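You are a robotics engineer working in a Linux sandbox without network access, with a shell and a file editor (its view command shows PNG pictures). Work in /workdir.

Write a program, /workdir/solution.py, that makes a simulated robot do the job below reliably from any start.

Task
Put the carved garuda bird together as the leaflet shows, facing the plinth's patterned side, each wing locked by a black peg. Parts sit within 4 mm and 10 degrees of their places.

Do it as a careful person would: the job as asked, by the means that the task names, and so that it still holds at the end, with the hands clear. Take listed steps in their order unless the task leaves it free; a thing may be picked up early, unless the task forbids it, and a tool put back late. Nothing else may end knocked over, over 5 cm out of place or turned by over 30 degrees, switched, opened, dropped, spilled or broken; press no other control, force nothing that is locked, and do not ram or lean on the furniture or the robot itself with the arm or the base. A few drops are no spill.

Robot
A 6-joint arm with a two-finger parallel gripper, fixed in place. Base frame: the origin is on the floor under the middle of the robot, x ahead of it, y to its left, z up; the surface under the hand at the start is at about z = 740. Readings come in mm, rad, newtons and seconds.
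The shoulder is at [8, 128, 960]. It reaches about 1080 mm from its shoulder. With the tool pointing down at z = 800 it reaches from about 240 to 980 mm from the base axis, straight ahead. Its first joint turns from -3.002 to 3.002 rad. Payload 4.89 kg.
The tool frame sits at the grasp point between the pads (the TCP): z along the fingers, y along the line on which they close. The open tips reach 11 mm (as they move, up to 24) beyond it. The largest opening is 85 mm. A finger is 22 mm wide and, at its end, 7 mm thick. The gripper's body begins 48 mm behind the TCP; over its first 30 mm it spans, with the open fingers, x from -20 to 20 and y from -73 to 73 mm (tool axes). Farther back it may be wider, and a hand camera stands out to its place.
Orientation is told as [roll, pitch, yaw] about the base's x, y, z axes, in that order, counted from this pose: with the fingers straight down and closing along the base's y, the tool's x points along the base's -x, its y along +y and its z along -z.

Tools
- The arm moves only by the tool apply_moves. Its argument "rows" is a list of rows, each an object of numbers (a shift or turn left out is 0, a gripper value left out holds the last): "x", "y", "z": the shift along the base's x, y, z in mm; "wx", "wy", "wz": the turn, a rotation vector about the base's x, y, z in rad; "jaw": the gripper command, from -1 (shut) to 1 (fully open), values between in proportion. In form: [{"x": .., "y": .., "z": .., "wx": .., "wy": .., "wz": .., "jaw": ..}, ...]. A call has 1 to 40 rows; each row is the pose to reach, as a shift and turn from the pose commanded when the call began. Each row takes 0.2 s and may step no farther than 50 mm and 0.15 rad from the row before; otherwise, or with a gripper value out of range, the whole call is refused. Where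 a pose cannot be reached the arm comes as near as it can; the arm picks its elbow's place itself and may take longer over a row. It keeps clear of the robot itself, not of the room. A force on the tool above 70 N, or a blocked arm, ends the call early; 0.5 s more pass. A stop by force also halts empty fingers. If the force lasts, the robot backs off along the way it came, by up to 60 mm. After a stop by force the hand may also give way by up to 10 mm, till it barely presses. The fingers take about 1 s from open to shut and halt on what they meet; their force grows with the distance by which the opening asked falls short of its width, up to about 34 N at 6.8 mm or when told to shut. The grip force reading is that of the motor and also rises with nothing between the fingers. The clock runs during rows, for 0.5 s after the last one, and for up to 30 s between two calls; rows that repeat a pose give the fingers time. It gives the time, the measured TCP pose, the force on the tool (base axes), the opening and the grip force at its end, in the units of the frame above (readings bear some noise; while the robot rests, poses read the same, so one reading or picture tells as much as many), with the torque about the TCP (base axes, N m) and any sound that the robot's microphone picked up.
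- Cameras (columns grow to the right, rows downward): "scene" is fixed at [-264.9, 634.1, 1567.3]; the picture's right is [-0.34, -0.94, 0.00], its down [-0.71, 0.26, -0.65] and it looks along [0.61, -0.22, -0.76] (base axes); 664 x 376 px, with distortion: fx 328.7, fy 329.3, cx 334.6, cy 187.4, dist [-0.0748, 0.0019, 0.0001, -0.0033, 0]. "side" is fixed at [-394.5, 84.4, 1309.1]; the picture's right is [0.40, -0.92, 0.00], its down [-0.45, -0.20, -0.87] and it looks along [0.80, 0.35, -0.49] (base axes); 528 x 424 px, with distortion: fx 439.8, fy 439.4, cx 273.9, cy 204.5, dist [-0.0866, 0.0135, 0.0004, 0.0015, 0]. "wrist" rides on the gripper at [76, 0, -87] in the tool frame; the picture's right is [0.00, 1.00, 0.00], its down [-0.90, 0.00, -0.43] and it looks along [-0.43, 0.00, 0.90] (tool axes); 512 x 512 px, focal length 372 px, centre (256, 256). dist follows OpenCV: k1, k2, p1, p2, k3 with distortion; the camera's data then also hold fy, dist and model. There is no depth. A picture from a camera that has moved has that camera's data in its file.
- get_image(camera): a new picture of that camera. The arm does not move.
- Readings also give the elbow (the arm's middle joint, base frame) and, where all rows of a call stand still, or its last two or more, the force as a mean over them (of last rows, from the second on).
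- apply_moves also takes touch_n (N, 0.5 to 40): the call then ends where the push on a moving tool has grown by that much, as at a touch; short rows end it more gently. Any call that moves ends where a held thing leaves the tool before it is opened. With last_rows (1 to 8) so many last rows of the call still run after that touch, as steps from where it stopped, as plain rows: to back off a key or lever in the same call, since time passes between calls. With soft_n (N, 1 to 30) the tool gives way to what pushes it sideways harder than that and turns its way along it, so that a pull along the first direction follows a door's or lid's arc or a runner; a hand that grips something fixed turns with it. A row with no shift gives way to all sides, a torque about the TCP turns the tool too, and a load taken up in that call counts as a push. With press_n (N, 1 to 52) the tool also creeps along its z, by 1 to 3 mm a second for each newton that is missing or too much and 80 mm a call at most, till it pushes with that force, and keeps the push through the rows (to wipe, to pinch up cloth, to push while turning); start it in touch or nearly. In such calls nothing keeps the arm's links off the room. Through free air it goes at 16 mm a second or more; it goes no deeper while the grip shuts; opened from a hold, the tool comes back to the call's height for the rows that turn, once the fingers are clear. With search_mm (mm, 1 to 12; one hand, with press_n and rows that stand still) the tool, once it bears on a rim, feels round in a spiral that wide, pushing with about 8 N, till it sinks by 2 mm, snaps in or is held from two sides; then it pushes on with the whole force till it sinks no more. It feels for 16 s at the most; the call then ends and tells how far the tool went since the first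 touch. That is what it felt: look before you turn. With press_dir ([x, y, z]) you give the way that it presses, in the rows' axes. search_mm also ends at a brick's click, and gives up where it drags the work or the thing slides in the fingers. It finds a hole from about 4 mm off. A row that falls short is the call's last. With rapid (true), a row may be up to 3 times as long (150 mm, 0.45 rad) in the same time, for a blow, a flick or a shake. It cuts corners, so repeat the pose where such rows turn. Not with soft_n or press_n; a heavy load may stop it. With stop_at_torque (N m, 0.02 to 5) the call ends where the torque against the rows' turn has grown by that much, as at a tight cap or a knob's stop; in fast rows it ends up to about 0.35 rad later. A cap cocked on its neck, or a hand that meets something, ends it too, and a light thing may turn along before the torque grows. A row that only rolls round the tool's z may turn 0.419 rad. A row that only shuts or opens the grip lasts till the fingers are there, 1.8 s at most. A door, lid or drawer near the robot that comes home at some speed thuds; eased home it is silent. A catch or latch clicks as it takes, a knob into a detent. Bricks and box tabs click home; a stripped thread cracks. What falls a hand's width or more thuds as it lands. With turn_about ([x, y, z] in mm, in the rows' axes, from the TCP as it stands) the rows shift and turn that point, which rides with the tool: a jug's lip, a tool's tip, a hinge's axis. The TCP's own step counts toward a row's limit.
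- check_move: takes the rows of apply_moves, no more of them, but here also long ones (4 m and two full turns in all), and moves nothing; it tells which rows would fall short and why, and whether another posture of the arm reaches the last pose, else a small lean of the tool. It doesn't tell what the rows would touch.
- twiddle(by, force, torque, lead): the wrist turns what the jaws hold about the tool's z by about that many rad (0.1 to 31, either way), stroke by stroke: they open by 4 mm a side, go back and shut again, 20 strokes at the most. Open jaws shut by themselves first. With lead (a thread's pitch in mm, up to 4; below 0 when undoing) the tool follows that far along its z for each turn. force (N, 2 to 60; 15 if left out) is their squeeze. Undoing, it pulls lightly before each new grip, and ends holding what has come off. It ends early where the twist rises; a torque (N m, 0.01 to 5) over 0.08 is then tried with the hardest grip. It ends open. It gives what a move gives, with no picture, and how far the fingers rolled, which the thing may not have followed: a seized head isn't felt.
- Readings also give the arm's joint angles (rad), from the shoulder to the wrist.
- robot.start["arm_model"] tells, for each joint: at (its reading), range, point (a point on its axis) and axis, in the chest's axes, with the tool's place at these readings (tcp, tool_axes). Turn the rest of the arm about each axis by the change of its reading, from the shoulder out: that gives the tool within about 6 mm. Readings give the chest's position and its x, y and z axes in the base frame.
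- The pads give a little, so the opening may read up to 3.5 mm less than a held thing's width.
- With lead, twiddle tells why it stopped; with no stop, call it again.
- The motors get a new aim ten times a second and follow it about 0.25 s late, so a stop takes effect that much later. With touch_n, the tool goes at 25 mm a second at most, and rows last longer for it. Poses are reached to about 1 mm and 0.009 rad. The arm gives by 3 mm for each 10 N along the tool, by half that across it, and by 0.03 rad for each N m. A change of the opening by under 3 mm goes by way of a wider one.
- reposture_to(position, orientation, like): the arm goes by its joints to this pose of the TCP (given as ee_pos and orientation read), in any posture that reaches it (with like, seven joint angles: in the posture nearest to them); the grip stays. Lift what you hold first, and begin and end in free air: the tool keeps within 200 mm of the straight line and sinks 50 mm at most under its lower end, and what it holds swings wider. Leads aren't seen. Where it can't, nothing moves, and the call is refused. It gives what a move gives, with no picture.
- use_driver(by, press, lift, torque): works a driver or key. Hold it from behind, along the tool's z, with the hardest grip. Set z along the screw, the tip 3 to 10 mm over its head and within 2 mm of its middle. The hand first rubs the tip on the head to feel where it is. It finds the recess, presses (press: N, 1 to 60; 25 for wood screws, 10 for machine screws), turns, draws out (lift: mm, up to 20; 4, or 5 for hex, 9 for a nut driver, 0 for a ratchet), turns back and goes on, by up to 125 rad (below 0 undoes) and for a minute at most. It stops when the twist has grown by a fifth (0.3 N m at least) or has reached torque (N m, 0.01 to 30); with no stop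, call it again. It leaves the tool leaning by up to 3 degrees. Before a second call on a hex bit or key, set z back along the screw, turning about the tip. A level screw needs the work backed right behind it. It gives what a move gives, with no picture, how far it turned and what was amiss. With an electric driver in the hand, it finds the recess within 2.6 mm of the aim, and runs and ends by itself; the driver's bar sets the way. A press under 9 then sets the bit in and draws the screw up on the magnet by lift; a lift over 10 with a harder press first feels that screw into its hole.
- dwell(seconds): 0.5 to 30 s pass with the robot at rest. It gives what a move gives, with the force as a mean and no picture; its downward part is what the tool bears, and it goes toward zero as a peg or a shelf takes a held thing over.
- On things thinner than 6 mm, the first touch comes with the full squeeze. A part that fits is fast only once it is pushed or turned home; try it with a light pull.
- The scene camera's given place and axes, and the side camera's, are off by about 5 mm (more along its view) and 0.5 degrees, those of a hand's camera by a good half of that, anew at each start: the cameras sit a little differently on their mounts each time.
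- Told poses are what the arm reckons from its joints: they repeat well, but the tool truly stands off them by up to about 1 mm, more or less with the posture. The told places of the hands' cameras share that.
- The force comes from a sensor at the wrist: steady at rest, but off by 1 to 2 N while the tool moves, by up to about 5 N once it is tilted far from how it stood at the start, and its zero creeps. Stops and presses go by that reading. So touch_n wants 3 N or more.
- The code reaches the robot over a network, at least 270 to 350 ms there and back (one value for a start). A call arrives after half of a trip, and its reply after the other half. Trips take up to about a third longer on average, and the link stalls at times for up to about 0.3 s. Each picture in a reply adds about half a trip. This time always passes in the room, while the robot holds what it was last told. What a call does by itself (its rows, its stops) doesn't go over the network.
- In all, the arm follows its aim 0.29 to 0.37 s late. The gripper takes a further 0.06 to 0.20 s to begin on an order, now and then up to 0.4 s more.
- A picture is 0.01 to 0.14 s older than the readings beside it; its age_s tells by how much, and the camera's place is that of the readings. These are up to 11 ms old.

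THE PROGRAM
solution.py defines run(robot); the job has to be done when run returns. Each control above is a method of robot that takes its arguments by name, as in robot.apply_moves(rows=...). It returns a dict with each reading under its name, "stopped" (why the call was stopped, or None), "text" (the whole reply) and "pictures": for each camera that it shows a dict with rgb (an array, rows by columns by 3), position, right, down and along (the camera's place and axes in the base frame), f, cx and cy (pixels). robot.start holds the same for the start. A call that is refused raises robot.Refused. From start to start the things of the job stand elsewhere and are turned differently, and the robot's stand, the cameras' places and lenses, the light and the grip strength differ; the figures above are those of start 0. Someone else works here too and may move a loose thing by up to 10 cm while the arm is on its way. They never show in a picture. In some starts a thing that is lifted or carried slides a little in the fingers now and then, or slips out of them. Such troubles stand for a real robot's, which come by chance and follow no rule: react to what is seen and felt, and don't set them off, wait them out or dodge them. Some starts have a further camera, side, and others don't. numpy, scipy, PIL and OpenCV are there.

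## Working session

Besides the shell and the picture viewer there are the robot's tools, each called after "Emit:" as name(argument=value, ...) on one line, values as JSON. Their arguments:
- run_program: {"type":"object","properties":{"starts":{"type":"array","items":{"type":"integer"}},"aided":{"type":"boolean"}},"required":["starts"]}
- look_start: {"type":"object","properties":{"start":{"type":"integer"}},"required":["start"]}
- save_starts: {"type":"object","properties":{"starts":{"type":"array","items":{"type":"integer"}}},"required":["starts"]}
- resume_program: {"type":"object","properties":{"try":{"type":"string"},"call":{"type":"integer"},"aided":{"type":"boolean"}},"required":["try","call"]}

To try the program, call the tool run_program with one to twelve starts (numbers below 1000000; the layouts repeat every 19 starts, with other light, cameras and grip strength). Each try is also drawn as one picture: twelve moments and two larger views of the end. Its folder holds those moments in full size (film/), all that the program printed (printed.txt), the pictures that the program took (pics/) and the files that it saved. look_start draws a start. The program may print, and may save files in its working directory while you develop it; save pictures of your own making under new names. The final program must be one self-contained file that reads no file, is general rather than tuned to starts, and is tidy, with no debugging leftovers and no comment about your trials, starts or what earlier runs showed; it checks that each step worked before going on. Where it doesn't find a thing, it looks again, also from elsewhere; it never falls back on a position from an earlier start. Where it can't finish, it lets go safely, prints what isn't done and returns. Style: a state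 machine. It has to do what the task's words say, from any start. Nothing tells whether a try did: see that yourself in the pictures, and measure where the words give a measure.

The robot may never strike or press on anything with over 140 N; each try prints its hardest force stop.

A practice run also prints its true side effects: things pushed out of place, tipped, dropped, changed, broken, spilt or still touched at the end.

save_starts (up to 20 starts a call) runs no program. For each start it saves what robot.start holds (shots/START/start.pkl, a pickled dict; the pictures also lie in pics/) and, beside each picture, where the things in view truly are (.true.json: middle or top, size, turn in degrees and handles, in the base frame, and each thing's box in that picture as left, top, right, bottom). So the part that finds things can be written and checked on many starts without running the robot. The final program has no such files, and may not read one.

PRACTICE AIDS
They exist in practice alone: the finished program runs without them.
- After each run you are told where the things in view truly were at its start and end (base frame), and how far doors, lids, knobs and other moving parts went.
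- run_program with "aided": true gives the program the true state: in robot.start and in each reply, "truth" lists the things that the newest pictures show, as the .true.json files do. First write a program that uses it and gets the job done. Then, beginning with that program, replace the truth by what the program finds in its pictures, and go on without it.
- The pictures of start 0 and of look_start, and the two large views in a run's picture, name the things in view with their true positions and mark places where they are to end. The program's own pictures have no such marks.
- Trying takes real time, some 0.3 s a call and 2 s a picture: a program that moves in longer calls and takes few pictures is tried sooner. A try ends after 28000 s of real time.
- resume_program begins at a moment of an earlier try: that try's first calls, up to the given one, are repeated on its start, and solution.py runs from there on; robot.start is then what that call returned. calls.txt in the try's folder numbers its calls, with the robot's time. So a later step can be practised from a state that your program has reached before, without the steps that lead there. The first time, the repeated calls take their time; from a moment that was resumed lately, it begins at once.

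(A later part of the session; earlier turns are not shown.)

```bash
cd /workdir && cat src/a_geometry.py src/b_shapes.py src/c_parts.py src/d_kinematics.py
```

```text
import collections
import copy
import enum
import functools
import itertools

import cv2
import numpy as np
from scipy import ndimage
from scipy.spatial import ConvexHull, KDTree
from scipy.spatial.transform import Rotation

# ----------------------------------------------------------------------------
# Geometry. Poses are 4 x 4 matrices; lengths are in mm and angles in rad.
# ----------------------------------------------------------------------------

EX, EY, EZ = np.eye(3)
DEG = np.pi / 180


def pose(rotation=None, position=(0, 0, 0)):
    out = np.eye(4)
    if rotation is not None:
        out[:3, :3] = rotation
    out[:3, 3] = position
    return out


def shift(x=0.0, y=0.0, z=0.0):
    return pose(None, (x, y, z))


def turn(vector, about=(0, 0, 0)):
    """The turn by a rotation vector about a point."""
    rotation = cv2.Rodrigues(np.asarray(vector, float))[0]
    return pose(rotation, about - rotation @ about)


def inverse(frame):
    return pose(frame[:3, :3].T, -frame[:3, :3].T @ frame[:3, 3])


def apply(frame, points):
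    return np.asarray(points, float) @ frame[:3, :3].T + frame[:3, 3]


def unit(vectors):
    vectors = np.asarray(vectors, float)
    return vectors / np.maximum(np.linalg.norm(vectors, axis=-1, keepdims=True), 1e-12)


def length(vector):
    return float(np.linalg.norm(vector))


def wrap(angle):
    return (angle + np.pi) % (2 * np.pi) - np.pi


def turn_between(start, end):
    """The rotation vector, in base axes, that takes one pose's axes to another's."""
    return Rotation.from_matrix(end[:3, :3] @ start[:3, :3].T).as_rotvec()


def turn_onto(source, target):
    """The shortest rotation vector that takes one direction to another."""
    axis = np.cross(source, target)
    angle = np.arctan2(length(axis), np.dot(source, target))
    if length(axis) < 1e-9:
        axis = np.cross(source, EY if abs(source[1]) < 0.9 else EX)
    return unit(axis) * angle


def blend(start, end, share):
    rotation = turn(turn_between(start, end) * share)[:3, :3] @ start[:3, :3]
    return pose(rotation, start[:3, 3] + share * (end[:3, 3] - start[:3, 3]))


def yaw_of(frame):
    return np.arctan2(frame[1, 0] - frame[0, 1], frame[0, 0] + frame[1, 1])


def tilt_of(frame):
    return np.arccos(np.clip(frame[2, 2], -1, 1))


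def upright(position, yaw):
    return shift(*position) @ turn(yaw * EZ)


def heading(angle):
    return np.array([np.cos(angle), np.sin(angle), 0.0])


# ----------------------------------------------------------------------------
# Shapes: every thing is a set of coloured convex solids with marks on them.
# ----------------------------------------------------------------------------

(BLUE, WOOD, BROWN, RUSSET, RED, GOLD, BLACK, WHITE,
 HOLE, PATTERN, PRINT, ROOM, HAND) = range(13)


class Solid:
    """The convex hull of some points, with its faces and edges."""

    def __init__(self, points, colour):
        points = np.unique(np.round(np.asarray(points, float), 6), axis=0)
        hull = ConvexHull(points)
        _, first, face = np.unique(np.round(hull.equations, 3) + 0.0, axis=0,
                                   return_index=True, return_inverse=True)
        face = face.ravel()
        self.colour = colour
        self.planes = hull.equations[first]
        self.vertices = points[hull.vertices]
        self.triangles, self.normals = points[hull.simplices], hull.equations[:, :3]
        self.low, self.high = points.min(0), points.max(0)
        ends, sides = [], []
        for i, (corners, neighbours) in enumerate(zip(hull.simplices, hull.neighbors)):
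            for k, j in enumerate(neighbours):
                if i < j and face[i] != face[j]:
                    ends.append(points[np.delete(corners, k)])
                    sides.append((face[i], face[j]))
        self.ends, self.sides = np.array(ends), np.array(sides)

    def front(self, eye):
        return self.planes[:, :3] @ eye + self.planes[:, 3] > 1e-6

    def outline(self, eye):
        """The edges that bound the solid as seen from a point."""
        front = self.front(eye)
        return self.ends[front[self.sides[:, 0]] != front[self.sides[:, 1]]]

    def distance(self, points):
        """A lower bound of each point's distance from the solid; below 0 inside."""
        return (self.planes[:, :3] @ points.T + self.planes[:, 3:]).max(0)


class Mark:
    """A convex patch on a flat face, such as the mouth of a hole."""

    def __init__(self, rim, normal=EZ, colour=HOLE):
        self.colour = colour
        self.vertices = np.asarray(rim, float)
        self.centre = self.vertices.mean(0)
        self.planes = np.r_[normal, -normal @ self.centre - 0.3][None]
        self.ends = np.stack([self.vertices, np.roll(self.vertices, -1, 0)], 1)
        self.triangles = np.insert(self.ends, 2, self.centre, axis=1)
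        self.normals = np.tile(normal, (len(self.ends), 1))

    def front(self, eye):
        return self.planes[:, :3] @ unit(eye - self.centre) > 0.2

    def outline(self, eye):
        return self.ends if self.front(eye).all() else self.ends[:0]


class Shape:
    def __init__(self, solids, marks=()):
        self.solids, self.pieces = list(solids), [*solids, *marks]
        self.vertices = np.vstack([solid.vertices for solid in self.solids])
        self.low, self.high = self.vertices.min(0), self.vertices.max(0)
        self.centre = (self.low + self.high) / 2
        self.radius = np.linalg.norm(self.vertices - self.centre, axis=1).max()

    def exposed(self, points):
        return np.all([solid.distance(points) > -0.05 for solid in self.solids], axis=0)

    @functools.cache
    def skin(self, count):
        """About so many points spread over the surface, with normals, colours and areas."""
        triangles = np.vstack([piece.triangles for piece in self.pieces])
        normals = np.vstack([piece.normals for piece in self.pieces])
        colours = np.concatenate([[piece.colour] * len(piece.normals) for piece in self.pieces])
        spans = triangles[:, 1:] - triangles[:, :1]
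        areas = np.cumsum(np.linalg.norm(np.cross(spans[:, 0], spans[:, 1]), axis=1) / 2)
        index = np.searchsorted(areas, (np.arange(count) + 0.5) * areas[-1] / count)
        shares = np.outer(np.arange(1, count + 1), (0.754878, 0.569840)) % 1
        shares = np.where(shares.sum(1, keepdims=True) > 1, 1 - shares, shares)
        points = triangles[index, 0] + np.einsum('nk,nkd->nd', shares, spans[index])
        keep = self.exposed(points + 0.2 * normals[index])
        return points[keep], normals[index][keep], colours[index][keep], areas[-1] / count

    def cloud(self):
        """Points on the faces and along the edges, close enough to check clearances with."""
        spacing = np.clip(self.radius / 14, 2.5, 12)
        ends = np.vstack([solid.ends for solid in self.solids])
        edges = [np.linspace(a, b, int(length(b - a) / spacing) + 2) for a, b in ends]
        points = np.vstack([self.vertices, *edges, self.skin(int(self.skin(1)[3] / spacing ** 2))[0]])
        return points[np.unique(np.round(points * 2 / spacing), axis=0, return_index=True)[1]]


def ring(radius, z, x=0.0, y=0.0, radius_y=None, count=24):
    angle = np.arange(count) * 2 * np.pi / count
    return np.c_[x + radius * np.cos(angle), y + (radius_y or radius) * np.sin(angle),
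                 np.full(count, z)]


def rectangle(width, depth, z, x=0.0, y=0.0):
    return np.array([(x + i * width / 2, y + j * depth / 2, z)
                     for i, j in ((-1, -1), (1, -1), (1, 1), (-1, 1))])


def block(colour, *layers, x=0.0, y=0.0):
    """A solid through rectangular layers (width, depth, z)."""
    return Solid(np.vstack([rectangle(*layer, x, y) for layer in layers]), colour)


def box(colour, xs, ys, zs):
    return Solid(list(itertools.product(xs, ys, zs)), colour)


def turned(colour, *layers):
    """A solid through round layers (radius, z)."""
    return Solid(np.vstack([ring(*layer) for layer in layers]), colour)


def oval(colour, *layers, half_width=np.inf):
    """A solid through elliptic layers (half width, half depth, z), cut flat at the sides."""
    points = np.vstack([ring(a, z, radius_y=b, count=32) for a, b, z in layers])
    points[:, 0] = np.clip(points[:, 0], -half_width, half_width)
    return Solid(points, colour)


def rod(colour, start, start_radius, end, end_radius):
    """A tapered rod with round ends."""
    ball = np.vstack([ring(np.cos(a), np.sin(a), count=10) for a in np.array([0, 40, 75]) * DEG])
    ball = apply(turn(turn_onto(EZ, unit(np.subtract(end, start)))), ball)
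    return Solid(np.vstack([start - ball * start_radius, end + ball * end_radius]), colour)


def plate(colour, thickness, outline):
    """A flat solid with a convex outline in the x-z plane."""
    return Solid([(x, side * thickness / 2, z) for x, z in outline for side in (-1, 1)], colour)


def prism(colour, width, outline):
    """A solid with a convex outline in the y-z plane."""
    return Solid([(side * width / 2, y, z) for y, z in outline for side in (-1, 1)], colour)


def mirrored(outline):
    return [(-a, b) for a, b in outline]


class Thing:
    """A shape at a pose."""

    def __init__(self, kind, frame, shape=None):
        self.kind, self.pose = kind, frame
        self.shape = shape or SHAPES[kind]

    @property
    def centre(self):
        return apply(self.pose, self.shape.centre)

    @property
    def vertices(self):
        return apply(self.pose, self.shape.vertices)

    @property
    def cloud(self):
        return apply(self.pose, self.shape.cloud)

    def at(self, frame):
        return Thing(self.kind, frame, self.shape)

    def distance(self, points, within=30.0):
        """The least distance of the points from the thing, up to a limit."""
        def near(body, local):
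            x, y, z = (local > body.low[:, None] - within) & (local < body.high[:, None] + within)
            return local[:, x & y & z]

        back = inverse(self.pose)
        points = near(self.shape, back[:3, :3] @ points.T + back[:3, 3:])
        for solid in self.shape.solids if points.size else ():
            within = solid.distance(near(solid, points).T).min(initial=within)
        return within


# ----------------------------------------------------------------------------
# The kit. Each part has z up and its front toward -y, as it sits in the bird.
# ----------------------------------------------------------------------------

TABLE_Z = 740.0
SIDES = (-1, 1)


def tenon(width, depth, height):
    return block(WOOD, (width - 2, depth - 2, 0), (width, depth, 1.2), (width, depth, height))


def plinth_shape():
    holes = [Mark(rectangle(10.6, 10.6, 28, 15 * side, 5)) for side in SIDES]
    pattern = Mark(rectangle(150, 14, -60, 0, 14)[:, [0, 2, 1]], -EY, PATTERN)
    return Shape([block(BROWN, (170, 120, 0), (170, 120, 28))], [*holes, pattern])


def leg_shape():
    toes = [rod(GOLD, (0, 0, 20.6), 3.7, (x, y, 18.7), 1.9)
            for x, y in ((0, -23), (8, -18), (-8, -18), (0, 13))]
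    return Shape([tenon(10, 10, 17.4), *toes,
                  turned(GOLD, (7.9, 17.4), (7.9, 17.8), (4.9, 23.4)),
                  turned(GOLD, (4.9, 23.4), (4.9, 37.6)),
                  turned(RUSSET, (6, 37.6), (9, 45), (11.2, 57), (10, 66.5)),
                  turned(WOOD, (4, 66.5), (4, 78.9), (2.6, 81))])


def body_shape():
    trunk = oval(WOOD, (23.3, 35.7, 0), (27.3, 40.5, 7), (30.2, 44.4, 16), (31.3, 46.7, 30),
                 (29.3, 43.2, 44), (24.1, 36, 56), half_width=28)
    flower = np.vstack([ring(radius, z, y=32.2) for radius, z in ((11, -38), (10.6, -44.8), (4, -47.3))])
    holes = [Mark(rectangle(10.6, 10.6, 56, 0, -20)), Mark(rectangle(16.6, 7.6, 56, 0, 26))]
    for side in SIDES:
        holes += [Mark(ring(2.85, 56, 18 * side, 4, count=16)),
                  Mark(rectangle(12.7, 12.7, 28 * side, 4, 36.4)[:, [2, 0, 1]], side * EX),
                  Mark(ring(4.2, 0, 15 * side, -2, count=16), -EZ)]
    return Shape([trunk, Solid(flower[:, [0, 2, 1]], GOLD)], holes)


def wing_shape():
    """The origin is in the middle of the peg's hole, and the wing's tip toward +x."""
    stub = np.vstack([rectangle(5, 5, -11.8), rectangle(12.1, 12.1, -7), rectangle(12.1, 12.1, 10.4)])
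    root = [(27.4, -15.5), (28.6, 0), (24.7, 12), (16.8, 20.3)]
    blade = [(83.2, -14.5), (97.4, 2), (106.7, 16), (115, 44), (108.6, 82.6), (72.3, 61.8), (36.3, 37.8)]
    return Shape([Solid(stub[:, [2, 0, 1]], WOOD),
                  plate(GOLD, 6.6, [(10.4, -15.7), (10.4, 13.7), *root]),
                  plate(RUSSET, 6.2, root + blade)],
                 [Mark(ring(2.7, 6.05 * side, count=16), side * EZ) for side in SIDES])


def peg_shape():
    return Shape([turned(WOOD, (1.25, 0), (2.55, 2.2), (2.55, 32)),
                  turned(BLACK, (5.85, 32), (5.85, 43), (2.7, 47))])


def tail_shape():
    root = [(11.2, 14), (19.8, 29), (10, 33.5)]
    blade = [(19.8, 29), (34, 54), (37.5, 80), (28.3, 92), (19, 102.6), (0, 109.2)]
    return Shape([tenon(16, 7, 14), plate(GOLD, 6, root + mirrored(root)),
                  plate(RUSSET, 5.4, blade + mirrored(blade))])


def neck_shape():
    return Shape([tenon(10, 10, 13.7), turned(GOLD, (12.4, 13.7), (12.4, 20.1)),
                  turned(WOOD, (12.3, 20.1), (12.3, 22), (8.9, 30)),
                  turned(WOOD, (8.9, 30), (9.3, 44.4)),
                  block(WOOD, (8, 8, 44.4), (8, 8, 54.3), (6.2, 6.2, 56))])


def head_shape():
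    solids = [oval(WOOD, (11.1, 14.9, 0), (14.7, 19, 7), (15.85, 20.25, 16), (14.3, 18.3, 25),
                   (10.1, 13.3, 32)),
              rod(GOLD, (0, -17, 18.2), 7.4, (0, -29.2, 18.3), 5.9),
              rod(GOLD, (0, -29.2, 18.3), 5.7, (0, -36.1, 13.3), 3.9),
              rod(GOLD, (0, -36.1, 13.3), 3.7, (0, -36.7, 6.6), 1.1),
              rod(GOLD, (0, -15, 7), 4.9, (0, -28, 6.2), 2)]
    for side in SIDES:
        solids += [rod(RUSSET, (13.3 * side, 1.9, 14), 4, (12.6 * side, 19.1, 26.1), 1.4),
                   rod(WHITE, (10.1 * side, -8.6, 21.3), 4.7, (11.1 * side, -9.1, 21.3), 4.7)]
    return Shape(solids, [Mark(rectangle(6.6, 14.6, 32)), Mark(rectangle(8.6, 8.6, 0), -EZ)])


def crest_shape():
    root = [(11.2, 11), (8, 16.6), (0, 19.4)]
    outer = [(0, 11), (11.2, 11), (20.7, 27.9), (15.8, 30.7)]
    inner = [(0, 11), (15.8, 30.7), (12.5, 40), (6.7, 39.8)]
    middle = [(0, 11), (6.7, 39.8), (0, 45.5), (-6.7, 39.8)]
    feathers = [outer, inner, middle, mirrored(inner), mirrored(outer)]
    return Shape([tenon(14, 6, 11), plate(GOLD, 6.5, root + mirrored(root)),
                  *[plate(RED, 6.2, feather) for feather in feathers]])


def leg_holder_shape():
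    holes = [Mark(rectangle(11.2, 11.2, 22, x, 42.5)) for x in (-75, 0, 75)]
    holes += [Mark(ring(3, 22, x, -42.5, count=12)) for x in (-80, -25)]
    return Shape([block(WOOD, (220, 145, 0), (220, 145, 22))],
                 [*holes, Mark(rectangle(15, 7, 22, 75, -42.5))])


def wing_holder_shape():
    slots = [Mark(rectangle(105, 8.4, 12, 57, -45)), Mark(rectangle(105, 8.4, 12, -42, 50)),
             Mark(rectangle(17, 8, 26, -90, -50))]
    return Shape([block(WOOD, (250, 150, 0), (250, 150, 12)),
                  block(WOOD, (44, 36, 12), (44, 36, 26), x=-90, y=-50)], slots)


def leaflet_shape():
    ribs = [Solid([(126 * side + x, y, z) for x in SIDES for y, z in ((-90, 2), (90, 2), (8, 178))], PRINT)
            for side in SIDES]
    return Shape([prism(PRINT, 420, [(-96, 0), (-93, 0), (52, 265), (55, 263)]),
                  prism(PRINT, 420, [(-90, 0), (96, 0), (-90, 2), (96, 2)]), *ribs])


SHAPES = {'plinth': plinth_shape(), 'leg': leg_shape(), 'body': body_shape(),
          'wing': wing_shape(), 'peg': peg_shape(), 'tail': tail_shape(), 'neck': neck_shape(),
          'head': head_shape(), 'crest': crest_shape(), 'leg holder': leg_holder_shape(),
          'wing holder': wing_holder_shape(), 'leaflet': leaflet_shape()}
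FURNITURE = ('plinth', 'wing holder', 'leg holder', 'leaflet')
PARTS = ('wing', 'wing', 'tail', 'body', 'head', 'leg', 'leg', 'neck', 'crest', 'peg', 'peg')
SYMMETRY = {'peg': 36, 'tail': 2, 'neck': 4, 'crest': 2}
TWISTING, ROLLING = ('leg', 'neck', 'head'), ('head',)
HEIGHT_IN_HOLDER = {'wing': 20.0, 'tail': 12.0, 'crest': 11.0, 'peg': 3.5}

# The holders' slots: for which part, where, and how it is turned there.
SLOTS = {'wing holder': (('wing', 12, 50, np.pi), ('wing', 8, -45, 0), ('tail', -90, -49, 0)),
         'leg holder': (('crest', 75, -43, 0), ('peg', -25, -42.5, 0), ('peg', -80, -42.5, 0))}


def same_poses(kind, frame):
    """All the poses in which a part is just the same as in this one."""
    count = SYMMETRY.get(kind, 1)
    return [frame @ turn(2 * np.pi * k / count * EZ) for k in range(count)]


def nearest_same(kind, frame, other):
    return max(same_poses(kind, frame), key=lambda same: (same * other)[:3, :3].sum())


class Place:
    """Where a part sits in its parent, which way it goes in, and how deep."""

    def __init__(self, name, parent, seat, depth, way=-EZ, tip=(0, 0, 0)):
        self.name, self.kind, self.parent = name, name.split()[-1], parent
        self.seat, self.depth, self.way, self.tip = seat, depth, way, np.array(tip, float)

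    def drawn_out(self, frame, distance):
        return frame @ shift(*-self.way * distance)

    def misfit(self, frame, goal):
        """How far a part is short of its goal, how far beside its way there, and how skew."""
        goal = nearest_same(self.kind, goal, frame)
        offset = self.tip - apply(inverse(goal) @ frame, self.tip)
        gap = offset @ self.way
        skew = inverse(goal) @ frame
        angle = tilt_of(skew) if self.kind == 'peg' else length(turn_between(goal, frame))
        return gap, length(offset - gap * self.way), angle


# The leaflet's steps, in their order.
PLACES = {place.name: place for place in (
    Place('left leg', 'plinth', shift(15, 5, 11), 17),
    Place('right leg', 'plinth', shift(-15, 5, 11), 17),
    Place('body', 'plinth', shift(0, 7, 77.7), 14.3),
    Place('left wing', 'body', upright((18, 4, 36.4), 0), 22, -EX, (-12, 0, 0)),
    Place('right wing', 'body', upright((-18, 4, 36.4), np.pi), 22, -EX, (-12, 0, 0)),
    Place('left peg', 'body', shift(18, 4, 24), 32),
    Place('right peg', 'body', shift(-18, 4, 24), 32),
    Place('tail', 'body', shift(0, 26, 42), 14),
    Place('neck', 'body', shift(0, -20, 43.2), 12.8),
    Place('head', 'neck', shift(0, 0, 44.4), 11.6),
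    Place('crest', 'head', upright((0, 0, 21), np.pi / 2), 11))}


# ----------------------------------------------------------------------------
# The robot's own build.
# ----------------------------------------------------------------------------

BASE = np.array([60.0, 0.0, 960.0])
UPPER_ARM, FOREARM, WRIST_SIDE, WRIST_DROP, TOOL_LENGTH = 425.0, 392.0, 134.0, 100.0, 242.0
JOINT_LOW = np.array([-2.92, -1.62, 0.23, -1.12, 0.33, -3.04])
JOINT_HIGH = np.array([2.92, 1.92, 2.74, 4.72, 2.82, 3.04])
# By the first joint's angle: how far the upper arm can lean back before it meets the stand.
LEAST_LIFT = ((0, 0.5, 0.75, 1.0, 1.5, 2.0, 2.9), (-0.72, -0.52, -0.32, -0.25, -0.17, 0.02, 0.48))
FLANGE = pose([[-1, 0, 0], [0, 0, 1], [0, 1, 0]], (0, TOOL_LENGTH, 0))
DOWN = pose(np.diag([-1.0, 1.0, -1.0]))
CAMERA_MOUNT = shift(76.25, 0, -86.85) @ turn(-0.445 * EY) @ turn(90 * DEG * EZ)
WIDE_OPEN = 85
EASY_REACH = 560.0
STAND = Thing('stand', np.eye(4), Shape([box(HAND, (-250, 150), (-100, 100), (810, 862))]))


def finger_tip(opening):
    """How far the finger tips reach beyond the TCP."""
    return np.sqrt(57.15 ** 2 - (opening / 2 - 4.9) ** 2) - 32.5


@functools.cache
def hand_shape(opening):
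    """The gripper and its camera in the tool's frame."""
    pad, tip = opening / 2, finger_tip(opening)
    links = [(22, [(pad, tip), (pad + 7, tip), (pad + 7, tip - 38), (pad, tip - 38)]),
             (15, [(pad + 6, tip - 5), (pad + 11, tip - 5), (pad + 13, tip - 11),
                   (pad + 13, tip - 44), (pad + 6, tip - 44)]),
             (27, [(pad + 3, tip - 41), (pad + 29, tip - 44), (pad + 32, tip - 50), (pad + 3, tip - 54)]),
             (39, [(pad + 2, tip - 52), (pad + 13, tip - 50), (20, -80), (7, -77)]),
             (27, [(pad + 31, tip - 47), (pad + 19, tip - 52), (30, -83),
                   (61 + pad / 5, -58 - pad * 0.68)])]
    fingers = [prism(HAND, width, side) for width, outline in links
               for side in (outline, mirrored(outline))]
    housing = apply(CAMERA_MOUNT, np.vstack([rectangle(44, 44, -2), rectangle(44, 44, -36)]))
    return Shape([*fingers, block(HAND, (40, 76, -50), (40, 76, -78)),
                  turned(HAND, (40, -72), (46, -150), (46, -230)),
                  box(HAND, (-60, 0), (-20, 20), (-190, -100)),
                  Solid(np.vstack([housing, rectangle(10, 24, -145, 35)]), HAND)])


def hand_at(tool, opening):
    return Thing('hand', tool, hand_shape(round(opening)))


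def arm_frames(joints):
    """The frames at the elbow, at the forearm's end, in the wrist and at the TCP."""
    elbow = shift(*BASE) @ turn(joints[0] * EZ) @ turn(joints[1] * EY) @ shift(z=UPPER_ARM)
    forearm = elbow @ turn(joints[2] * EY) @ shift(z=FOREARM) @ turn(-joints[3] * EY)
    wrist = forearm @ shift(WRIST_DROP, WRIST_SIDE) @ turn(-joints[4] * EX)
    return elbow, forearm, wrist, wrist @ turn(joints[5] * EY) @ FLANGE


def joints_for(tool, spare=0.02):
    """The joint angles, elbow up and short of their limits, that reach a pose; or None."""
    wrist = tool[:3, 3] - TOOL_LENGTH * tool[:3, 2] - BASE
    radius = length(wrist[:2])
    if radius < WRIST_SIDE + 50:
        return None
    pan = np.arctan2(wrist[1], wrist[0]) - np.arcsin(WRIST_SIDE / radius)
    back = turn(-pan * EZ)
    wrist, axis = apply(back, wrist), apply(back, tool[:3, 2])
    bend, pitch = np.arccos(np.clip(axis[1], -1, 1)), np.arctan2(-axis[0], -axis[2])
    x, z = wrist[0] - WRIST_DROP * np.cos(pitch), wrist[2] + WRIST_DROP * np.sin(pitch)
    cosine = (x * x + z * z - UPPER_ARM ** 2 - FOREARM ** 2) / (2 * UPPER_ARM * FOREARM)
    if abs(cosine) > 1:
        return None
    elbow = np.arccos(cosine)
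    lift = np.arctan2(x, z) - np.arctan2(FOREARM * np.sin(elbow), UPPER_ARM + FOREARM * cosine)
    if lift - spare < np.interp(pan, *LEAST_LIFT):
        return None
    rest = turn(bend * EX) @ turn(-pitch * EY) @ back @ tool @ inverse(FLANGE)
    joints = np.array([pan, lift, elbow, lift + elbow - pitch, bend,
                       np.arctan2(rest[0, 2], rest[0, 0])])
    return joints if np.minimum(joints - JOINT_LOW, JOINT_HIGH - joints).min() > spare else None


def arm_links(joints):
    """The middle lines of the shoulder and upper arm, the forearm, and the wrist's links."""
    elbow, forearm, wrist, _ = arm_frames(joints)
    shoulder = apply(elbow, [(0, 0, -UPPER_ARM), (0, 150, -UPPER_ARM), (0, 138, 0)])
    return np.array([(BASE - 100 * EZ, BASE), shoulder[:2], shoulder[1:],
                     (elbow[:3, 3], forearm[:3, 3]),
                     apply(forearm, [(0, -20, 0), (0, WRIST_SIDE, 0)]),
                     apply(forearm, [(-25, WRIST_SIDE, 0), (WRIST_DROP, WRIST_SIDE, 0)]),
                     apply(wrist, [(0, -25, 0), (0, 30, 0)])])


def distance_to_lines(points, lines):
    """The least distance between some points and some straight pieces of line."""
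    least = np.inf
    for start, end in lines:
        span, offsets = end - start, points - start
        shares = np.clip(offsets @ span / (span @ span), 0, 1)
        least = ((offsets - shares[:, None] * span) ** 2).sum(1).min(initial=least)
    return np.sqrt(least)
```

```bash
cd /workdir && cat src/g_space.py src/h_grasps.py src/i_arm.py
```

```text
# ----------------------------------------------------------------------------
# Free space, and ways through it.
# ----------------------------------------------------------------------------

TRAVEL_HEIGHT = TABLE_Z + 110


def line(start, end, step):
    """Poses from just after the start to the end, near enough to each other to be rows."""
    count = max(length((end - start)[:3, 3]) / step, length(turn_between(start, end)) / 0.14)
    count = int(np.ceil(count - 1e-6))
    return [blend(start, end, k / count) for k in range(1, count + 1)]


def sweep(start, end, straightness, step):
    """Poses that turn as the joints would turn, on a more or less straight way."""
    first, last = joints_for(start, 0), joints_for(end, 0)
    if first is None or last is None:
        return None
    count = int(max(length((end - start)[:3, 3]) / step, np.abs(last - first).max() / 0.12)) + 1
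    poses = [start]
    for share in np.arange(1, count + 1) / count:
        frame = arm_frames(first + share * (last - first))[3]
        frame[:3, 3] += straightness * (blend(start, end, share) - frame)[:3, 3]
        poses += line(poses[-1], frame, step)
    return poses[1:]


def raised(frame, height):
    return shift(z=max(0.0, height - frame[2, 3])) @ frame


def toward_easy_reach(tool):
    radius = (tool[:3, 3] - BASE) * (1, 1, 0)
    return unit(radius) * np.sign(EASY_REACH - length(radius))


def ascent(start, height, step):
    """Poses from a start up to a height, and toward easy reach where the joints need that."""
    poses, easier, aside = [start], toward_easy_reach(start), 0
    for frame in line(start, raised(start, height), step):
        aside += next((more for more in range(0, 50, 10)
                       if joints_for(shift(*easier * (aside + more - 10)) @ frame) is not None), 0)
        poses += line(poses[-1], shift(*easier * aside) @ frame, step)
    return poses


class Space:
    """The room that some things on the table leave to the arm."""

    def __init__(self, open_floor, things, floor=TABLE_Z + 20):
        self.floor = floor
        nothing = np.zeros((0, 3))
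        self.fine = np.vstack([nothing, *[t.cloud for t in things if t.kind != 'leaflet']])
        self.coarse = np.vstack([STAND.cloud, *[t.cloud for t in things if t.kind == 'leaflet']])
        self.boards = [t for t in things if t.kind in FURNITURE]
        self.sparse = np.vstack([self.fine[::12], self.coarse[::3]])
        self.walls = ConvexHull(open_floor[:, :2]).equations

    def to_walls(self, points):
        return -(points[:, :2] @ self.walls[:, :2].T + self.walls[:, 2]).max()

    def reaches(self, tool, passing=False):
        """Whether the arm gets to a pose, clear of the room, the things and itself."""
        joints, margin = (joints_for(tool, 0), 5) if passing else (joints_for(tool), 15)
        if joints is None:
            return False
        links = arm_links(joints)
        wrist = links[4:].reshape(-1, 3)
        hand = hand_at(tool, WIDE_OPEN).vertices
        return margin < min(self.to_walls(wrist) - 60, self.to_walls(hand) - 15,
                            wrist[:, 2].min() - TABLE_Z - 45,
                            distance_to_lines(hand, links[:3]) - 65,
                            distance_to_lines(wrist, links[:3]) - 110,
                            distance_to_lines(hand, links[3:4]) - 45,
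                            distance_to_lines(self.sparse, links[3:]) - 45)

    def clearance(self, thing, within=25.0):
        corners = thing.vertices
        return min(thing.distance(self.fine, within), thing.distance(self.coarse, within + 10) - 10,
                   *[board.distance(corners, within) for board in self.boards])

    def is_clear(self, tool, load, margin, height=TABLE_Z):
        """Whether the things that ride on the tool are clear of the others, and above a height."""
        return all(thing.vertices[:, 2].min() >= height and self.clearance(thing, margin) > margin - 1e-6
                   for thing in (rider.at(tool @ rider.pose) for rider in load))

    def passes(self, poses, load, margin, height=TABLE_Z):
        return (all(self.is_clear(tool, load, margin, height) for tool in poses)
                and all(self.reaches(tool, passing=True) for tool in poses))

    def in_the_open(self, tool, load):
        """A pose, backed along the fingers if that brings it out from under something."""
        for distance in range(0, 181, 20):
            backed = tool @ shift(z=-distance)
            if distance and not self.passes([backed], load, 1.0):
                break
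            if all(self.is_clear(shift(z=up) @ backed, load, 1.0) for up in (10, 25, 45, 70, 100)):
                return backed
        return tool

    def ways(self, start, end, load, step):
        """Clear ways from one pose to another, up, across and down, the straightest first."""
        out, into = self.in_the_open(start, load), self.in_the_open(end, load)
        floor = max(self.floor, TRAVEL_HEIGHT * (length((into - out)[:2, 3]) > 150))
        for straightness in (1.0, 0.5, 0.0):
            for height in np.arange(min(out[2, 3], into[2, 3]), TABLE_Z + 480, 20):
                up, down = ascent(out, height, step), ascent(into, height, step)[::-1]
                across = sweep(up[-1], down[0], straightness, step)
                if across and self.passes([up[-1], *across], load, 18.0, floor):
                    up, down = line(start, out, step) + up[1:], down[1:] + line(into, end, step)
                    if self.passes(up + down, load, 1.0):
                        yield up + across + down
                    break

    def lowered(self, start, way, load, step):
        """A way brought down over the things beneath it, so that nothing has far to fall."""
        lows = []
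        for tool in way[:-1]:
            while self.passes([shift(z=-10) @ tool], load, 22.0, self.floor):
                tool = shift(z=-10) @ tool
            lows.append(tool[2, 3])
        heights = ndimage.maximum_filter1d([start[2, 3], *lows, way[-1][2, 3]], 3)
        poses = [start]
        for tool, height in zip(way, heights[1:]):
            poses += line(poses[-1], shift(z=min(0.0, height - tool[2, 3])) @ tool, step)
        return poses[1:] if len(poses) > 1 and self.passes(poses[1:], load, 1.0) else way


def vantage(target, distance, azimuth, elevation):
    """The tool's pose from which the camera looks at a point, with the fingers above it."""
    along = heading(azimuth) * np.cos(elevation) - EZ * np.sin(elevation)
    right = heading(azimuth + np.pi / 2)
    camera = pose(np.c_[right, np.cross(along, right), along], target - along * distance)
    return camera @ inverse(CAMERA_MOUNT)


def effort(start, end):
    """Roughly how long it takes to go between two poses that are both in reach."""
    first, last = joints_for(start, 0), joints_for(end, 0)
    return 0.0 if first is None else np.abs(last - first) @ (2, 2, 1, 0.5, 1, 1)


# ----------------------------------------------------------------------------
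# Grasps that suit both where a part lies and where it is to go.
# ----------------------------------------------------------------------------

# Where a part can be pinched: the middle, the line of closing (None for any line across
# a round part), the width, and how much worse than the best pinch that is.
PINCHES = {
    'leg': [((0, 0, 57), None, 22, 0), ((0, 0, 73), None, 8, 4)],
    'body': [((0, 0, 32), EX, 56, 0), ((0, 0, 20), EX, 56, 2),
             *[((x, y, 28), EZ, 56, 2) for x, y in ((0, -25), (0, 25), (-14, 0), (14, 0),
                                                    (-10, -23), (10, -23), (-10, 23), (10, 23))]],
    'wing': [((48, 0, 14), EY, 7, 0), ((65, 0, 30), EY, 7, 1), ((85, 0, 35), EY, 7, 2),
             ((100, 0, 62), EY, 7, 4), ((66, 0, 15), (-0.54, 0, 0.84), 68, 4),
             ((1, 0, 0), EZ, 12, 3)],
    'peg': [((0, 0, 37.5), None, 12, 0), ((0, 0, 16), None, 5, 5), ((0, 0, 23.5), EZ, 47, 7)],
    'tail': [((0, 0, 62), EY, 7, 0), ((0, 0, 80), EY, 7, 1), ((0, 0, 97), EY, 7, 3),
             ((0, 0, 78), EX, 75, 4), ((0, 0, 7), EX, 16, 7)],
    'neck': [((0, 0, 37), None, 20, 0), ((0, 0, 18), None, 25, 3), ((0, 0, 28), EZ, 56, 7)],
    'head': [((0, 0, 16), EX, 34, 0), ((0, -10, 14), EY, 60, 3), ((0, 0, 16), EZ, 32, 3)],
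    'crest': [((0, 0, 28), EY, 7, 0), ((0, 0, 28), EX, 42, 4), ((0, 0, 5), EX, 14, 6),
              ((0, 0, 22.5), EZ, 45, 7)]}

# Where on the pad the pinch lies: across it, back from its tip, and how much worse that is.
PAD_SPOTS = [(0, 14, 0), (0, 9, 0.2), (0, 6, 0.5), (0, 4, 1), (0, 2.2, 3),
             *[(side * x, back, cost) for side in SIDES
               for x, back, cost in ((5, 4, 1.2), (7.7, 3.3, 1.5), (9.5, 1.5, 5))]]
APPROACH = 45.0
STAND_OFF = 25.0
LOOSE_DEPTH = {'peg': 12.0}
OVERHANGING = ('tail', 'neck', 'crest')


class Grasp:
    """The tool's pose in a part's frame, with what it takes to come and go."""

    def __init__(self, frame, point, width, cost):
        self.frame, self.point, self.width, self.cost = frame, point, width, cost
        self.opening, self.lift, self.skew = WIDE_OPEN, 0.0, 0.0

    def on(self, part):
        """The tool's pose to grip a part with; if that is skew, the fingers turn the part square."""
        return part.pose @ self.frame @ turn(self.skew * EZ)

    def is_like(self, other):
        return length(self.point - other.point) < 5 and length((self.frame - other.frame)[:3, :3]) < 0.2


class Plan:
    """A grasp, and where and how far to open it again: at a place, or on the table."""

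    def __init__(self, grasp, goal, opening, place=None, short=0.0, cost=0.0):
        self.grasp, self.goal, self.opening = copy.copy(grasp), goal, opening
        self.place, self.short, self.cost = place, short, cost

    def halt(self):
        """The part's pose at the end of the carry, a little before its goal."""
        if self.place:
            return self.place.drawn_out(self.goal, self.place.depth + STAND_OFF)
        return shift(z=STAND_OFF) @ self.goal


def cheapest(plans):
    return sorted(plans, key=lambda plan: plan.cost)


def lean_cost(tool):
    return (np.arccos(np.clip(-tool[2, 2], -1, 1)) / (45 * DEG)) ** 2


def blindness(grasp, place):
    """How much worse a grasp is because the fingers or the part itself hide its tenon."""
    camera = grasp.frame @ CAMERA_MOUNT
    tip, pinch = apply(inverse(camera), [place.tip, grasp.point])
    slant = np.arccos(unit(place.tip - camera[:3, 3]) @ place.way)
    return (8 * ramp(tip[1] / tip[2] - pinch[1] / pinch[2], -0.08, 0.05)
            + 3 * ramp(slant, 47 * DEG, 30 * DEG) * (place.kind in OVERHANGING))


def above_table(tool, opening):
    return (hand_shape(opening).vertices @ tool[2, :3]).min() + tool[2, 3] - TABLE_Z


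def closing_lines(part, axis):
    if axis is not None:
        return [side * unit(axis) for side in SIDES]
    if abs(part.pose[2, 2]) > 0.94:
        return [heading(angle * DEG) for angle in range(0, 360, 30)]
    level = unit(np.cross(part.pose[2, :3], EZ))
    return [side * apply(turn(angle * DEG * EZ), level) for side in SIDES for angle in (0, -20, 20)]


def grasps_of(part):
    """The grasps that keep the hand above the table, the best first."""
    grasps, sunk = [], max(0.0, TABLE_Z - part.vertices[:, 2].min())
    for point, axis, width, cost in PINCHES[part.kind]:
        for closing in closing_lines(part, axis):
            across = unit(np.cross(closing, -EZ if abs(closing[2]) < 0.6 else EY))
            pinch = pose(np.c_[across, closing, np.cross(across, closing)], point)
            for angle, (x, back, extra) in itertools.product(range(0, 360, 15), PAD_SPOTS):
                frame = pinch @ turn(angle * DEG * EY) @ shift(-x, 0, back - finger_tip(width))
                tool = part.pose @ frame
                if tool[2, 2] < 0 and above_table(tool, width) + sunk > 0.7:
                    price = cost + extra + lean_cost(tool) + 3 * abs(tool[2, 1])
                    grasps.append(Grasp(frame, np.array(point, float), width, price))
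    return sorted(grasps, key=lambda grasp: grasp.cost)


def room_to_open(part, grasp, space, extras, skew=0.0):
    """The first opening with which the hand can come and go, and its clearance; or None."""
    tool = part.pose @ grasp.frame @ turn(skew * EZ)
    backed = [tool @ shift(z=-distance) for distance in (0, 12, 27, APPROACH)]
    if not (space.reaches(tool) and space.reaches(backed[-1])):
        return None
    clearance = space.clearance(hand_at(tool, grasp.width), 6.0)
    for extra in extras if clearance > 0.6 else ():
        opening = min(WIDE_OPEN, grasp.width + extra)
        hands = [hand_at(frame, opening) for frame in backed]
        least = min(space.clearance(hand, clearance) for hand in hands)
        if (least > min(clearance - 0.1, extra / 5)
                and all(hand.distance(part.cloud, 2) > 1 for hand in hands)):
            return opening, least
    return None


def takes(part, grasp, space):
    """The clearance with which a grasp can take a part where it lies, or None."""
    grasp.skew = next((skew for skew in np.array([0, -3.5, 3.5, -7, 7]) * DEG
                       if joints_for(part.pose @ grasp.frame @ turn(skew * EZ)) is not None), 0.0)
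    tool, shut = grasp.on(part), [hand_at(np.eye(4), grasp.width)]
    room = (hand_at(part.pose @ grasp.frame, grasp.width + 2).distance(part.cloud, 1) > 0
            and room_to_open(part, grasp, space, (24, 14, 8, 4), grasp.skew))
    lifts = room and list(itertools.takewhile(
        lambda lift: space.passes([shift(z=lift) @ tool], shut, 0.6), (5, 12, 25)))
    if not lifts:
        return None
    grasp.opening, grasp.lift = room[0], lifts[-1]
    return room[1]


def leaves(part, grasp, place, goal, space):
    """A plan to fit a part at a place with a grasp, and its clearance; or None."""
    for short in np.arange(0, LOOSE_DEPTH.get(part.kind, 0) + 1, 3):
        frame = place.drawn_out(goal, short)
        room = (above_table(frame @ grasp.frame, grasp.width) > 5
                and room_to_open(part.at(frame), grasp, space, (16, 10, 6)))
        way_in = [place.drawn_out(goal, out) @ grasp.frame
                  for out in np.linspace(short, place.depth + STAND_OFF, 5)]
        if room and space.passes(way_in, [hand_at(np.eye(4), grasp.width)], 1.0):
            return Plan(grasp, goal, room[0], place, short), room[1]
    return None


def fitting_plans(part, goals, space, lean, most=60):
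    """Plans that fit a part at one of some places with at most this lean, the best first."""
    options = []
    for grasp, (place, poses) in itertools.product(grasps_of(part), goals.items()):
        if ((place.tip - grasp.point) @ place.way > place.depth
                and -(poses[0] @ grasp.frame)[2, 2] > np.cos(lean)):
            cost = grasp.cost + blindness(grasp, place) + lean_cost(poses[0] @ grasp.frame)
            options += [(cost, grasp, place, goal) for goal in poses]
    plans, taken = [], functools.cache(lambda grasp: takes(part, grasp, space))
    for cost, grasp, place, goal in sorted(options, key=lambda option: option[0]):
        if len(plans) >= most or (len(plans) >= 6 and cost > cheapest(plans)[0].cost):
            break
        found = taken(grasp) and leaves(part, grasp, place, goal, space)
        if found:
            plan, clearance = found
            roll = max(abs(joints_for(tool)[5])
                       for tool in (grasp.on(part), place.drawn_out(goal, plan.short) @ grasp.frame))
            plan.cost = (cost + 2 / taken(grasp) + 3 / clearance + plan.short / 10
                         + 6 / plan.opening + (roll / 2.7) ** 8 + 15 * abs(grasp.skew))
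            plans.append(plan)
    return cheapest(plans)


@functools.cache
def balanced_corners(kind):
    """A part's corners, counted from its centre of mass."""
    return SHAPES[kind].vertices - SHAPES[kind].skin(1500)[0].mean(0)


def on_table(kind, frame):
    return shift(z=TABLE_Z - apply(frame, SHAPES[kind].vertices)[:, 2].min()) @ frame


@functools.cache
def rests(kind):
    """The poses in which a part stays put on the table over the origin, the most upright first."""
    corners, found = balanced_corners(kind), []
    planes = ConvexHull(corners).equations
    for plane in planes[np.argsort(-planes[:, 3])]:
        frame = turn(turn_onto(plane[:3], -EZ))
        rocked = (apply(frame, corners) @ unit(ring(0.12, -1, count=8)).T).max(0)
        if rocked.min() > -plane[3] and all(other[2, :3] @ frame[2, :3] < 0.8 for other in found):
            found.append(on_table(kind, frame @ shift(*-SHAPES[kind].centre)))
    return sorted(found, key=tilt_of)


def letting_go(kind, rest, grasp):
    """The plan to leave a part in a rest, or tipped so that it falls back into it; or None."""
    axis = unit(np.cross(EZ, (rest @ grasp.frame)[:3, 2]))
    frames = [on_table(kind, turn(angle * DEG * axis, TABLE_Z * EZ) @ rest) for angle in range(0, 76, 15)]
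    heights = [-(balanced_corners(kind) @ frame[2, :3]).min() for frame in frames]
    for steps, frame in enumerate(frames[:-1]):
        if steps and not heights[steps - 1] < heights[steps] < heights[steps + 1]:
            break
        tool = frame @ grasp.frame
        drop = max(0, *[0.5 - above_table(tool, grasp.width + extra) for extra in (0, 10)])
        if drop < 4 and tool[2, 2] < 0:
            cost = grasp.cost + lean_cost(tool) + 2 * drop + 1.5 * steps
            return Plan(grasp, shift(z=drop) @ frame, grasp.width, cost=cost)
    return None


def resting_plans(part, space, spots):
    """The best plan to set a part down at each station: a way to rest, a spot and a turn."""
    grasps, plans = [grasp for grasp in grasps_of(part) if takes(part, grasp, space)], {}
    for way, rest in enumerate(rests(part.kind)):
        ends = []
        for end in cheapest(filter(None, (letting_go(part.kind, rest, grasp) for grasp in grasps))):
            if len(ends) < 10 and not any(end.grasp.is_like(other.grasp) for other in ends):
                ends.append(end)
        for spot, yaw, end in itertools.product(map(tuple, spots), np.arange(0, 360, 45) * DEG, ends):
            goal, grasp = upright((*spot[:2], 0), yaw) @ end.goal, end.grasp
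            room = (way, spot, yaw) not in plans and room_to_open(part.at(goal), grasp, space, (16, 10, 6))
            if room:
                cost = end.cost + effort(grasp.on(part), goal @ grasp.frame) / 4
                plans[way, spot, yaw] = Plan(grasp, goal, room[0], cost=cost)
    return dict(sorted(plans.items(), key=lambda entry: entry[1].cost))


def routes(part, goals, space, spots):
    """The first plans of the ways to a part's place, direct or by way of the table, the safest first."""
    def lying(station):
        way, spot, yaw = station
        return part.at(upright((*spot[:2], 0), yaw) @ rests(part.kind)[way])

    @functools.cache
    def moves(station):
        return resting_plans(lying(station), space, [station[1]]) if station else resting_plans(part, space, spots)

    @functools.cache
    def onward(station, lean, stops):
        """The first few plans that lead on from a station with so many stops, with their whole cost."""
        most = 1 if station else 12
        if not stops:
            plans = fitting_plans(lying(station) if station else part, goals, space, lean * DEG, most ** 2)
            return [(plan.cost, plan) for plan in plans[:most]]
        found = ((plan.cost + cost, plan) for later, plan in moves(station).items()
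                 for cost, _ in onward(later, lean, stops - 1))
        return sorted(itertools.islice(found, most), key=lambda entry: entry[0])

    for lean, stops in itertools.product((62, 96), (0, 1, 2)):
        yield from (plan for _, plan in onward(None, lean, stops))
    yield from sorted(moves(None).values(), key=lambda plan: tilt_of(plan.goal) + np.random.random())


def shoves(part, space, handiness):
    """Ways to push a part out of a tight spot with shut fingers: the tool's first and last pose."""
    others = space.clearance(part.at(shift(z=2) @ part.pose), 0.0)
    slides = []
    for way in map(heading, np.arange(0, 360, 10) * DEG):
        slides += list(itertools.takewhile(
            lambda slide: space.clearance(part.at(shift(*slide + 2 * EZ) @ part.pose), 0.0) > others - 3,
            np.outer((15, 30, 45, 60), way)))[1::2]
    slides = np.reshape(slides, (-1, 3))
    slides = slides[np.argsort(-handiness(part, part.centre + slides))]
    turns = [turn(lean * DEG * heading(side * DEG)) @ turn(roll * DEG * EZ) @ DOWN
             for lean in (0, 20, 40, 60, 75) for side in range(0, 360 if lean else 1, 30)
             for roll in range(0, 360, 90)]
    fingers, bottom = [hand_at(np.eye(4), 0)], max(TABLE_Z, part.vertices[:, 2].min())
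    for slide, frame, aside in itertools.product(slides[:24:2], turns, (0, -7, 7, -12, 12)):
        way = unit(slide)
        tool = (upright(part.centre + aside * np.cross(EZ, way), np.arctan2(way[1], way[0]))
                @ frame @ shift(z=-finger_tip(0)))
        tool = shift(z=bottom + 1.5 - TABLE_Z - above_table(tool, 0)) @ tool
        if hand_at(tool, 0).distance(part.cloud, 1) < -1 and space.passes([tool], fingers, 1.0):
            start = next(frame for frame in (shift(*-way * back) @ tool for back in itertools.count(10, 4))
                         if hand_at(frame, 0).distance(part.cloud, 4) > 3)
            end = shift(*slide) @ start
            if space.passes(line(start @ shift(z=-APPROACH), start, 12) + line(start, end, 8), fingers, 1.0):
                yield start, end


# ----------------------------------------------------------------------------
# Driving the arm.
# ----------------------------------------------------------------------------

class Mishap(Exception):
    """A step went otherwise than planned."""


class Dropped(Mishap):
    """The held part has left the fingers."""


class Arm:
    """Moves the tool through poses in the base frame, and takes pictures."""

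    def __init__(self, robot):
        self.robot, self.reading = robot, robot.start
        self.mount, self.bias = CAMERA_MOUNT, np.zeros(6)
        self.held, self.casts = None, []
        self.aim = self.tool

    @property
    def tool(self):
        """The measured pose, made to agree with the camera's."""
        axes = pose(Rotation.from_euler('xyz', self.reading['orientation']).as_matrix())
        return shift(*self.reading['ee_pos'] + self.bias[:3]) @ turn(self.bias[3:]) @ axes @ DOWN

    @property
    def opening(self):
        return float(np.clip(self.reading['width'], 0, WIDE_OPEN))

    @property
    def load(self):
        """The hand and what it holds, in the tool's frame."""
        return [hand_at(np.eye(4), self.opening)] + ([self.held] if self.held else [])

    def let_go(self):
        """Count the held part as held no more; gives it where the hand has it."""
        part, self.held = self.held.at(self.tool @ self.held.pose), None
        return part

    def look(self, touching=False):
        picture = self.robot.get_image(camera='wrist')['pictures']['wrist']
        self.casts.append(colour_cast(picture['rgb']))
        view = View(picture, self.opening, self.mount, np.median(self.casts, axis=0))
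        self.bias += 0.2 * np.r_[(view.tool - self.tool)[:3, 3], turn_between(self.tool, view.tool)]
        if not touching:
            self.aim = blend(self.aim, view.tool, 0.6)
        return view

    def rows(self, poses, opening=None):
        """The rows for some poses; a turn goes on past half a circle rather than jump back."""
        jaw = {} if opening is None else {'jaw': float(2 * opening / WIDE_OPEN - 1)}
        rows, turned = [], np.zeros(3)
        for frame in poses:
            short = turn_between(self.aim, frame)
            turned = short if length(short - turned) < np.pi else short - 2 * np.pi * unit(short)
            numbers = np.r_[(frame - self.aim)[:3, 3], turned].tolist()
            rows.append(dict(zip(('x', 'y', 'z', 'wx', 'wy', 'wz'), numbers), **jaw))
        return rows

    def can_follow(self, poses):
        picks = np.unique(np.linspace(0, len(poses) - 1, 40).round().astype(int))
        try:
            reply = self.robot.check_move(rows=self.rows([poses[k] for k in picks]))
        except self.robot.Refused:
            return False
        return 'would fall short' not in reply

    def send(self, poses, opening=None, touch=None):
        """Have the robot go through up to 40 poses; gives why it stopped early, if it did."""
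        limits = {} if touch is None else {'touch_n': touch}
        try:
            self.reading = self.robot.apply_moves(rows=self.rows(poses, opening), **limits)
        except self.robot.Refused as refusal:
            raise Mishap(f'a move was refused: {refusal}') from refusal
        stopped = self.reading['stopped']
        self.aim = self.tool if stopped or 'out of reach' in self.reading['text'] else poses[-1]
        if self.held and ('left the tool' in (stopped or '') or self.opening < 2):
            raise Dropped(f'the {self.held.kind} slipped out of the fingers')
        return stopped

    def follow(self, poses, opening=None, touch=None):
        """Go through the poses; False if a touch of so many newtons ended that early."""
        for first in range(0, len(poses), 40):
            batch = poses[first:first + 40]
            stopped = self.send(batch, opening, touch)
            if (stopped or length((self.tool - batch[-1])[:3, 3]) > 3
                    or length(turn_between(self.tool, batch[-1])) > 0.03):
                if touch:
                    return False
                raise Mishap(stopped or 'the arm fell short of its aim')
        return True

    def eased(self, poses):
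        """The poses with a short last step, which lets the arm end just on its aim."""
        before = ([self.aim] + poses)[-2]
        distance = length((poses[-1] - before)[:3, 3])
        share = 1 - 3 / distance if distance > 6 else 0.5
        return poses[:-1] + [blend(before, poses[-1], share), poses[-1]]

    def go(self, end, step=12.0):
        self.follow(self.eased(line(self.aim, end, step) or [end]))

    def feel(self, end, step, force):
        """Go straight toward a pose; False if something was in the way."""
        return self.follow(line(self.aim, end, step), touch=force)

    def travel(self, end, space, opening=None):
        """Go to a pose by a clear way; False if there is none."""
        load = self.load + ([] if opening is None else [hand_at(np.eye(4), opening)])
        for way in space.ways(self.aim, end, load, 30 if self.held else 45):
            if self.held:
                way = space.lowered(self.aim, way, load, 36)
            if self.can_follow(way):
                return self.follow(self.eased(way), opening)
        return False

    def grip(self, opening):
        """Move the fingers, after easing off any push by the arm."""
        if length((self.tool - self.aim)[:3, 3]) > 1.5:
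            self.follow([self.tool], touch=20)
        self.send([self.aim], opening)
```

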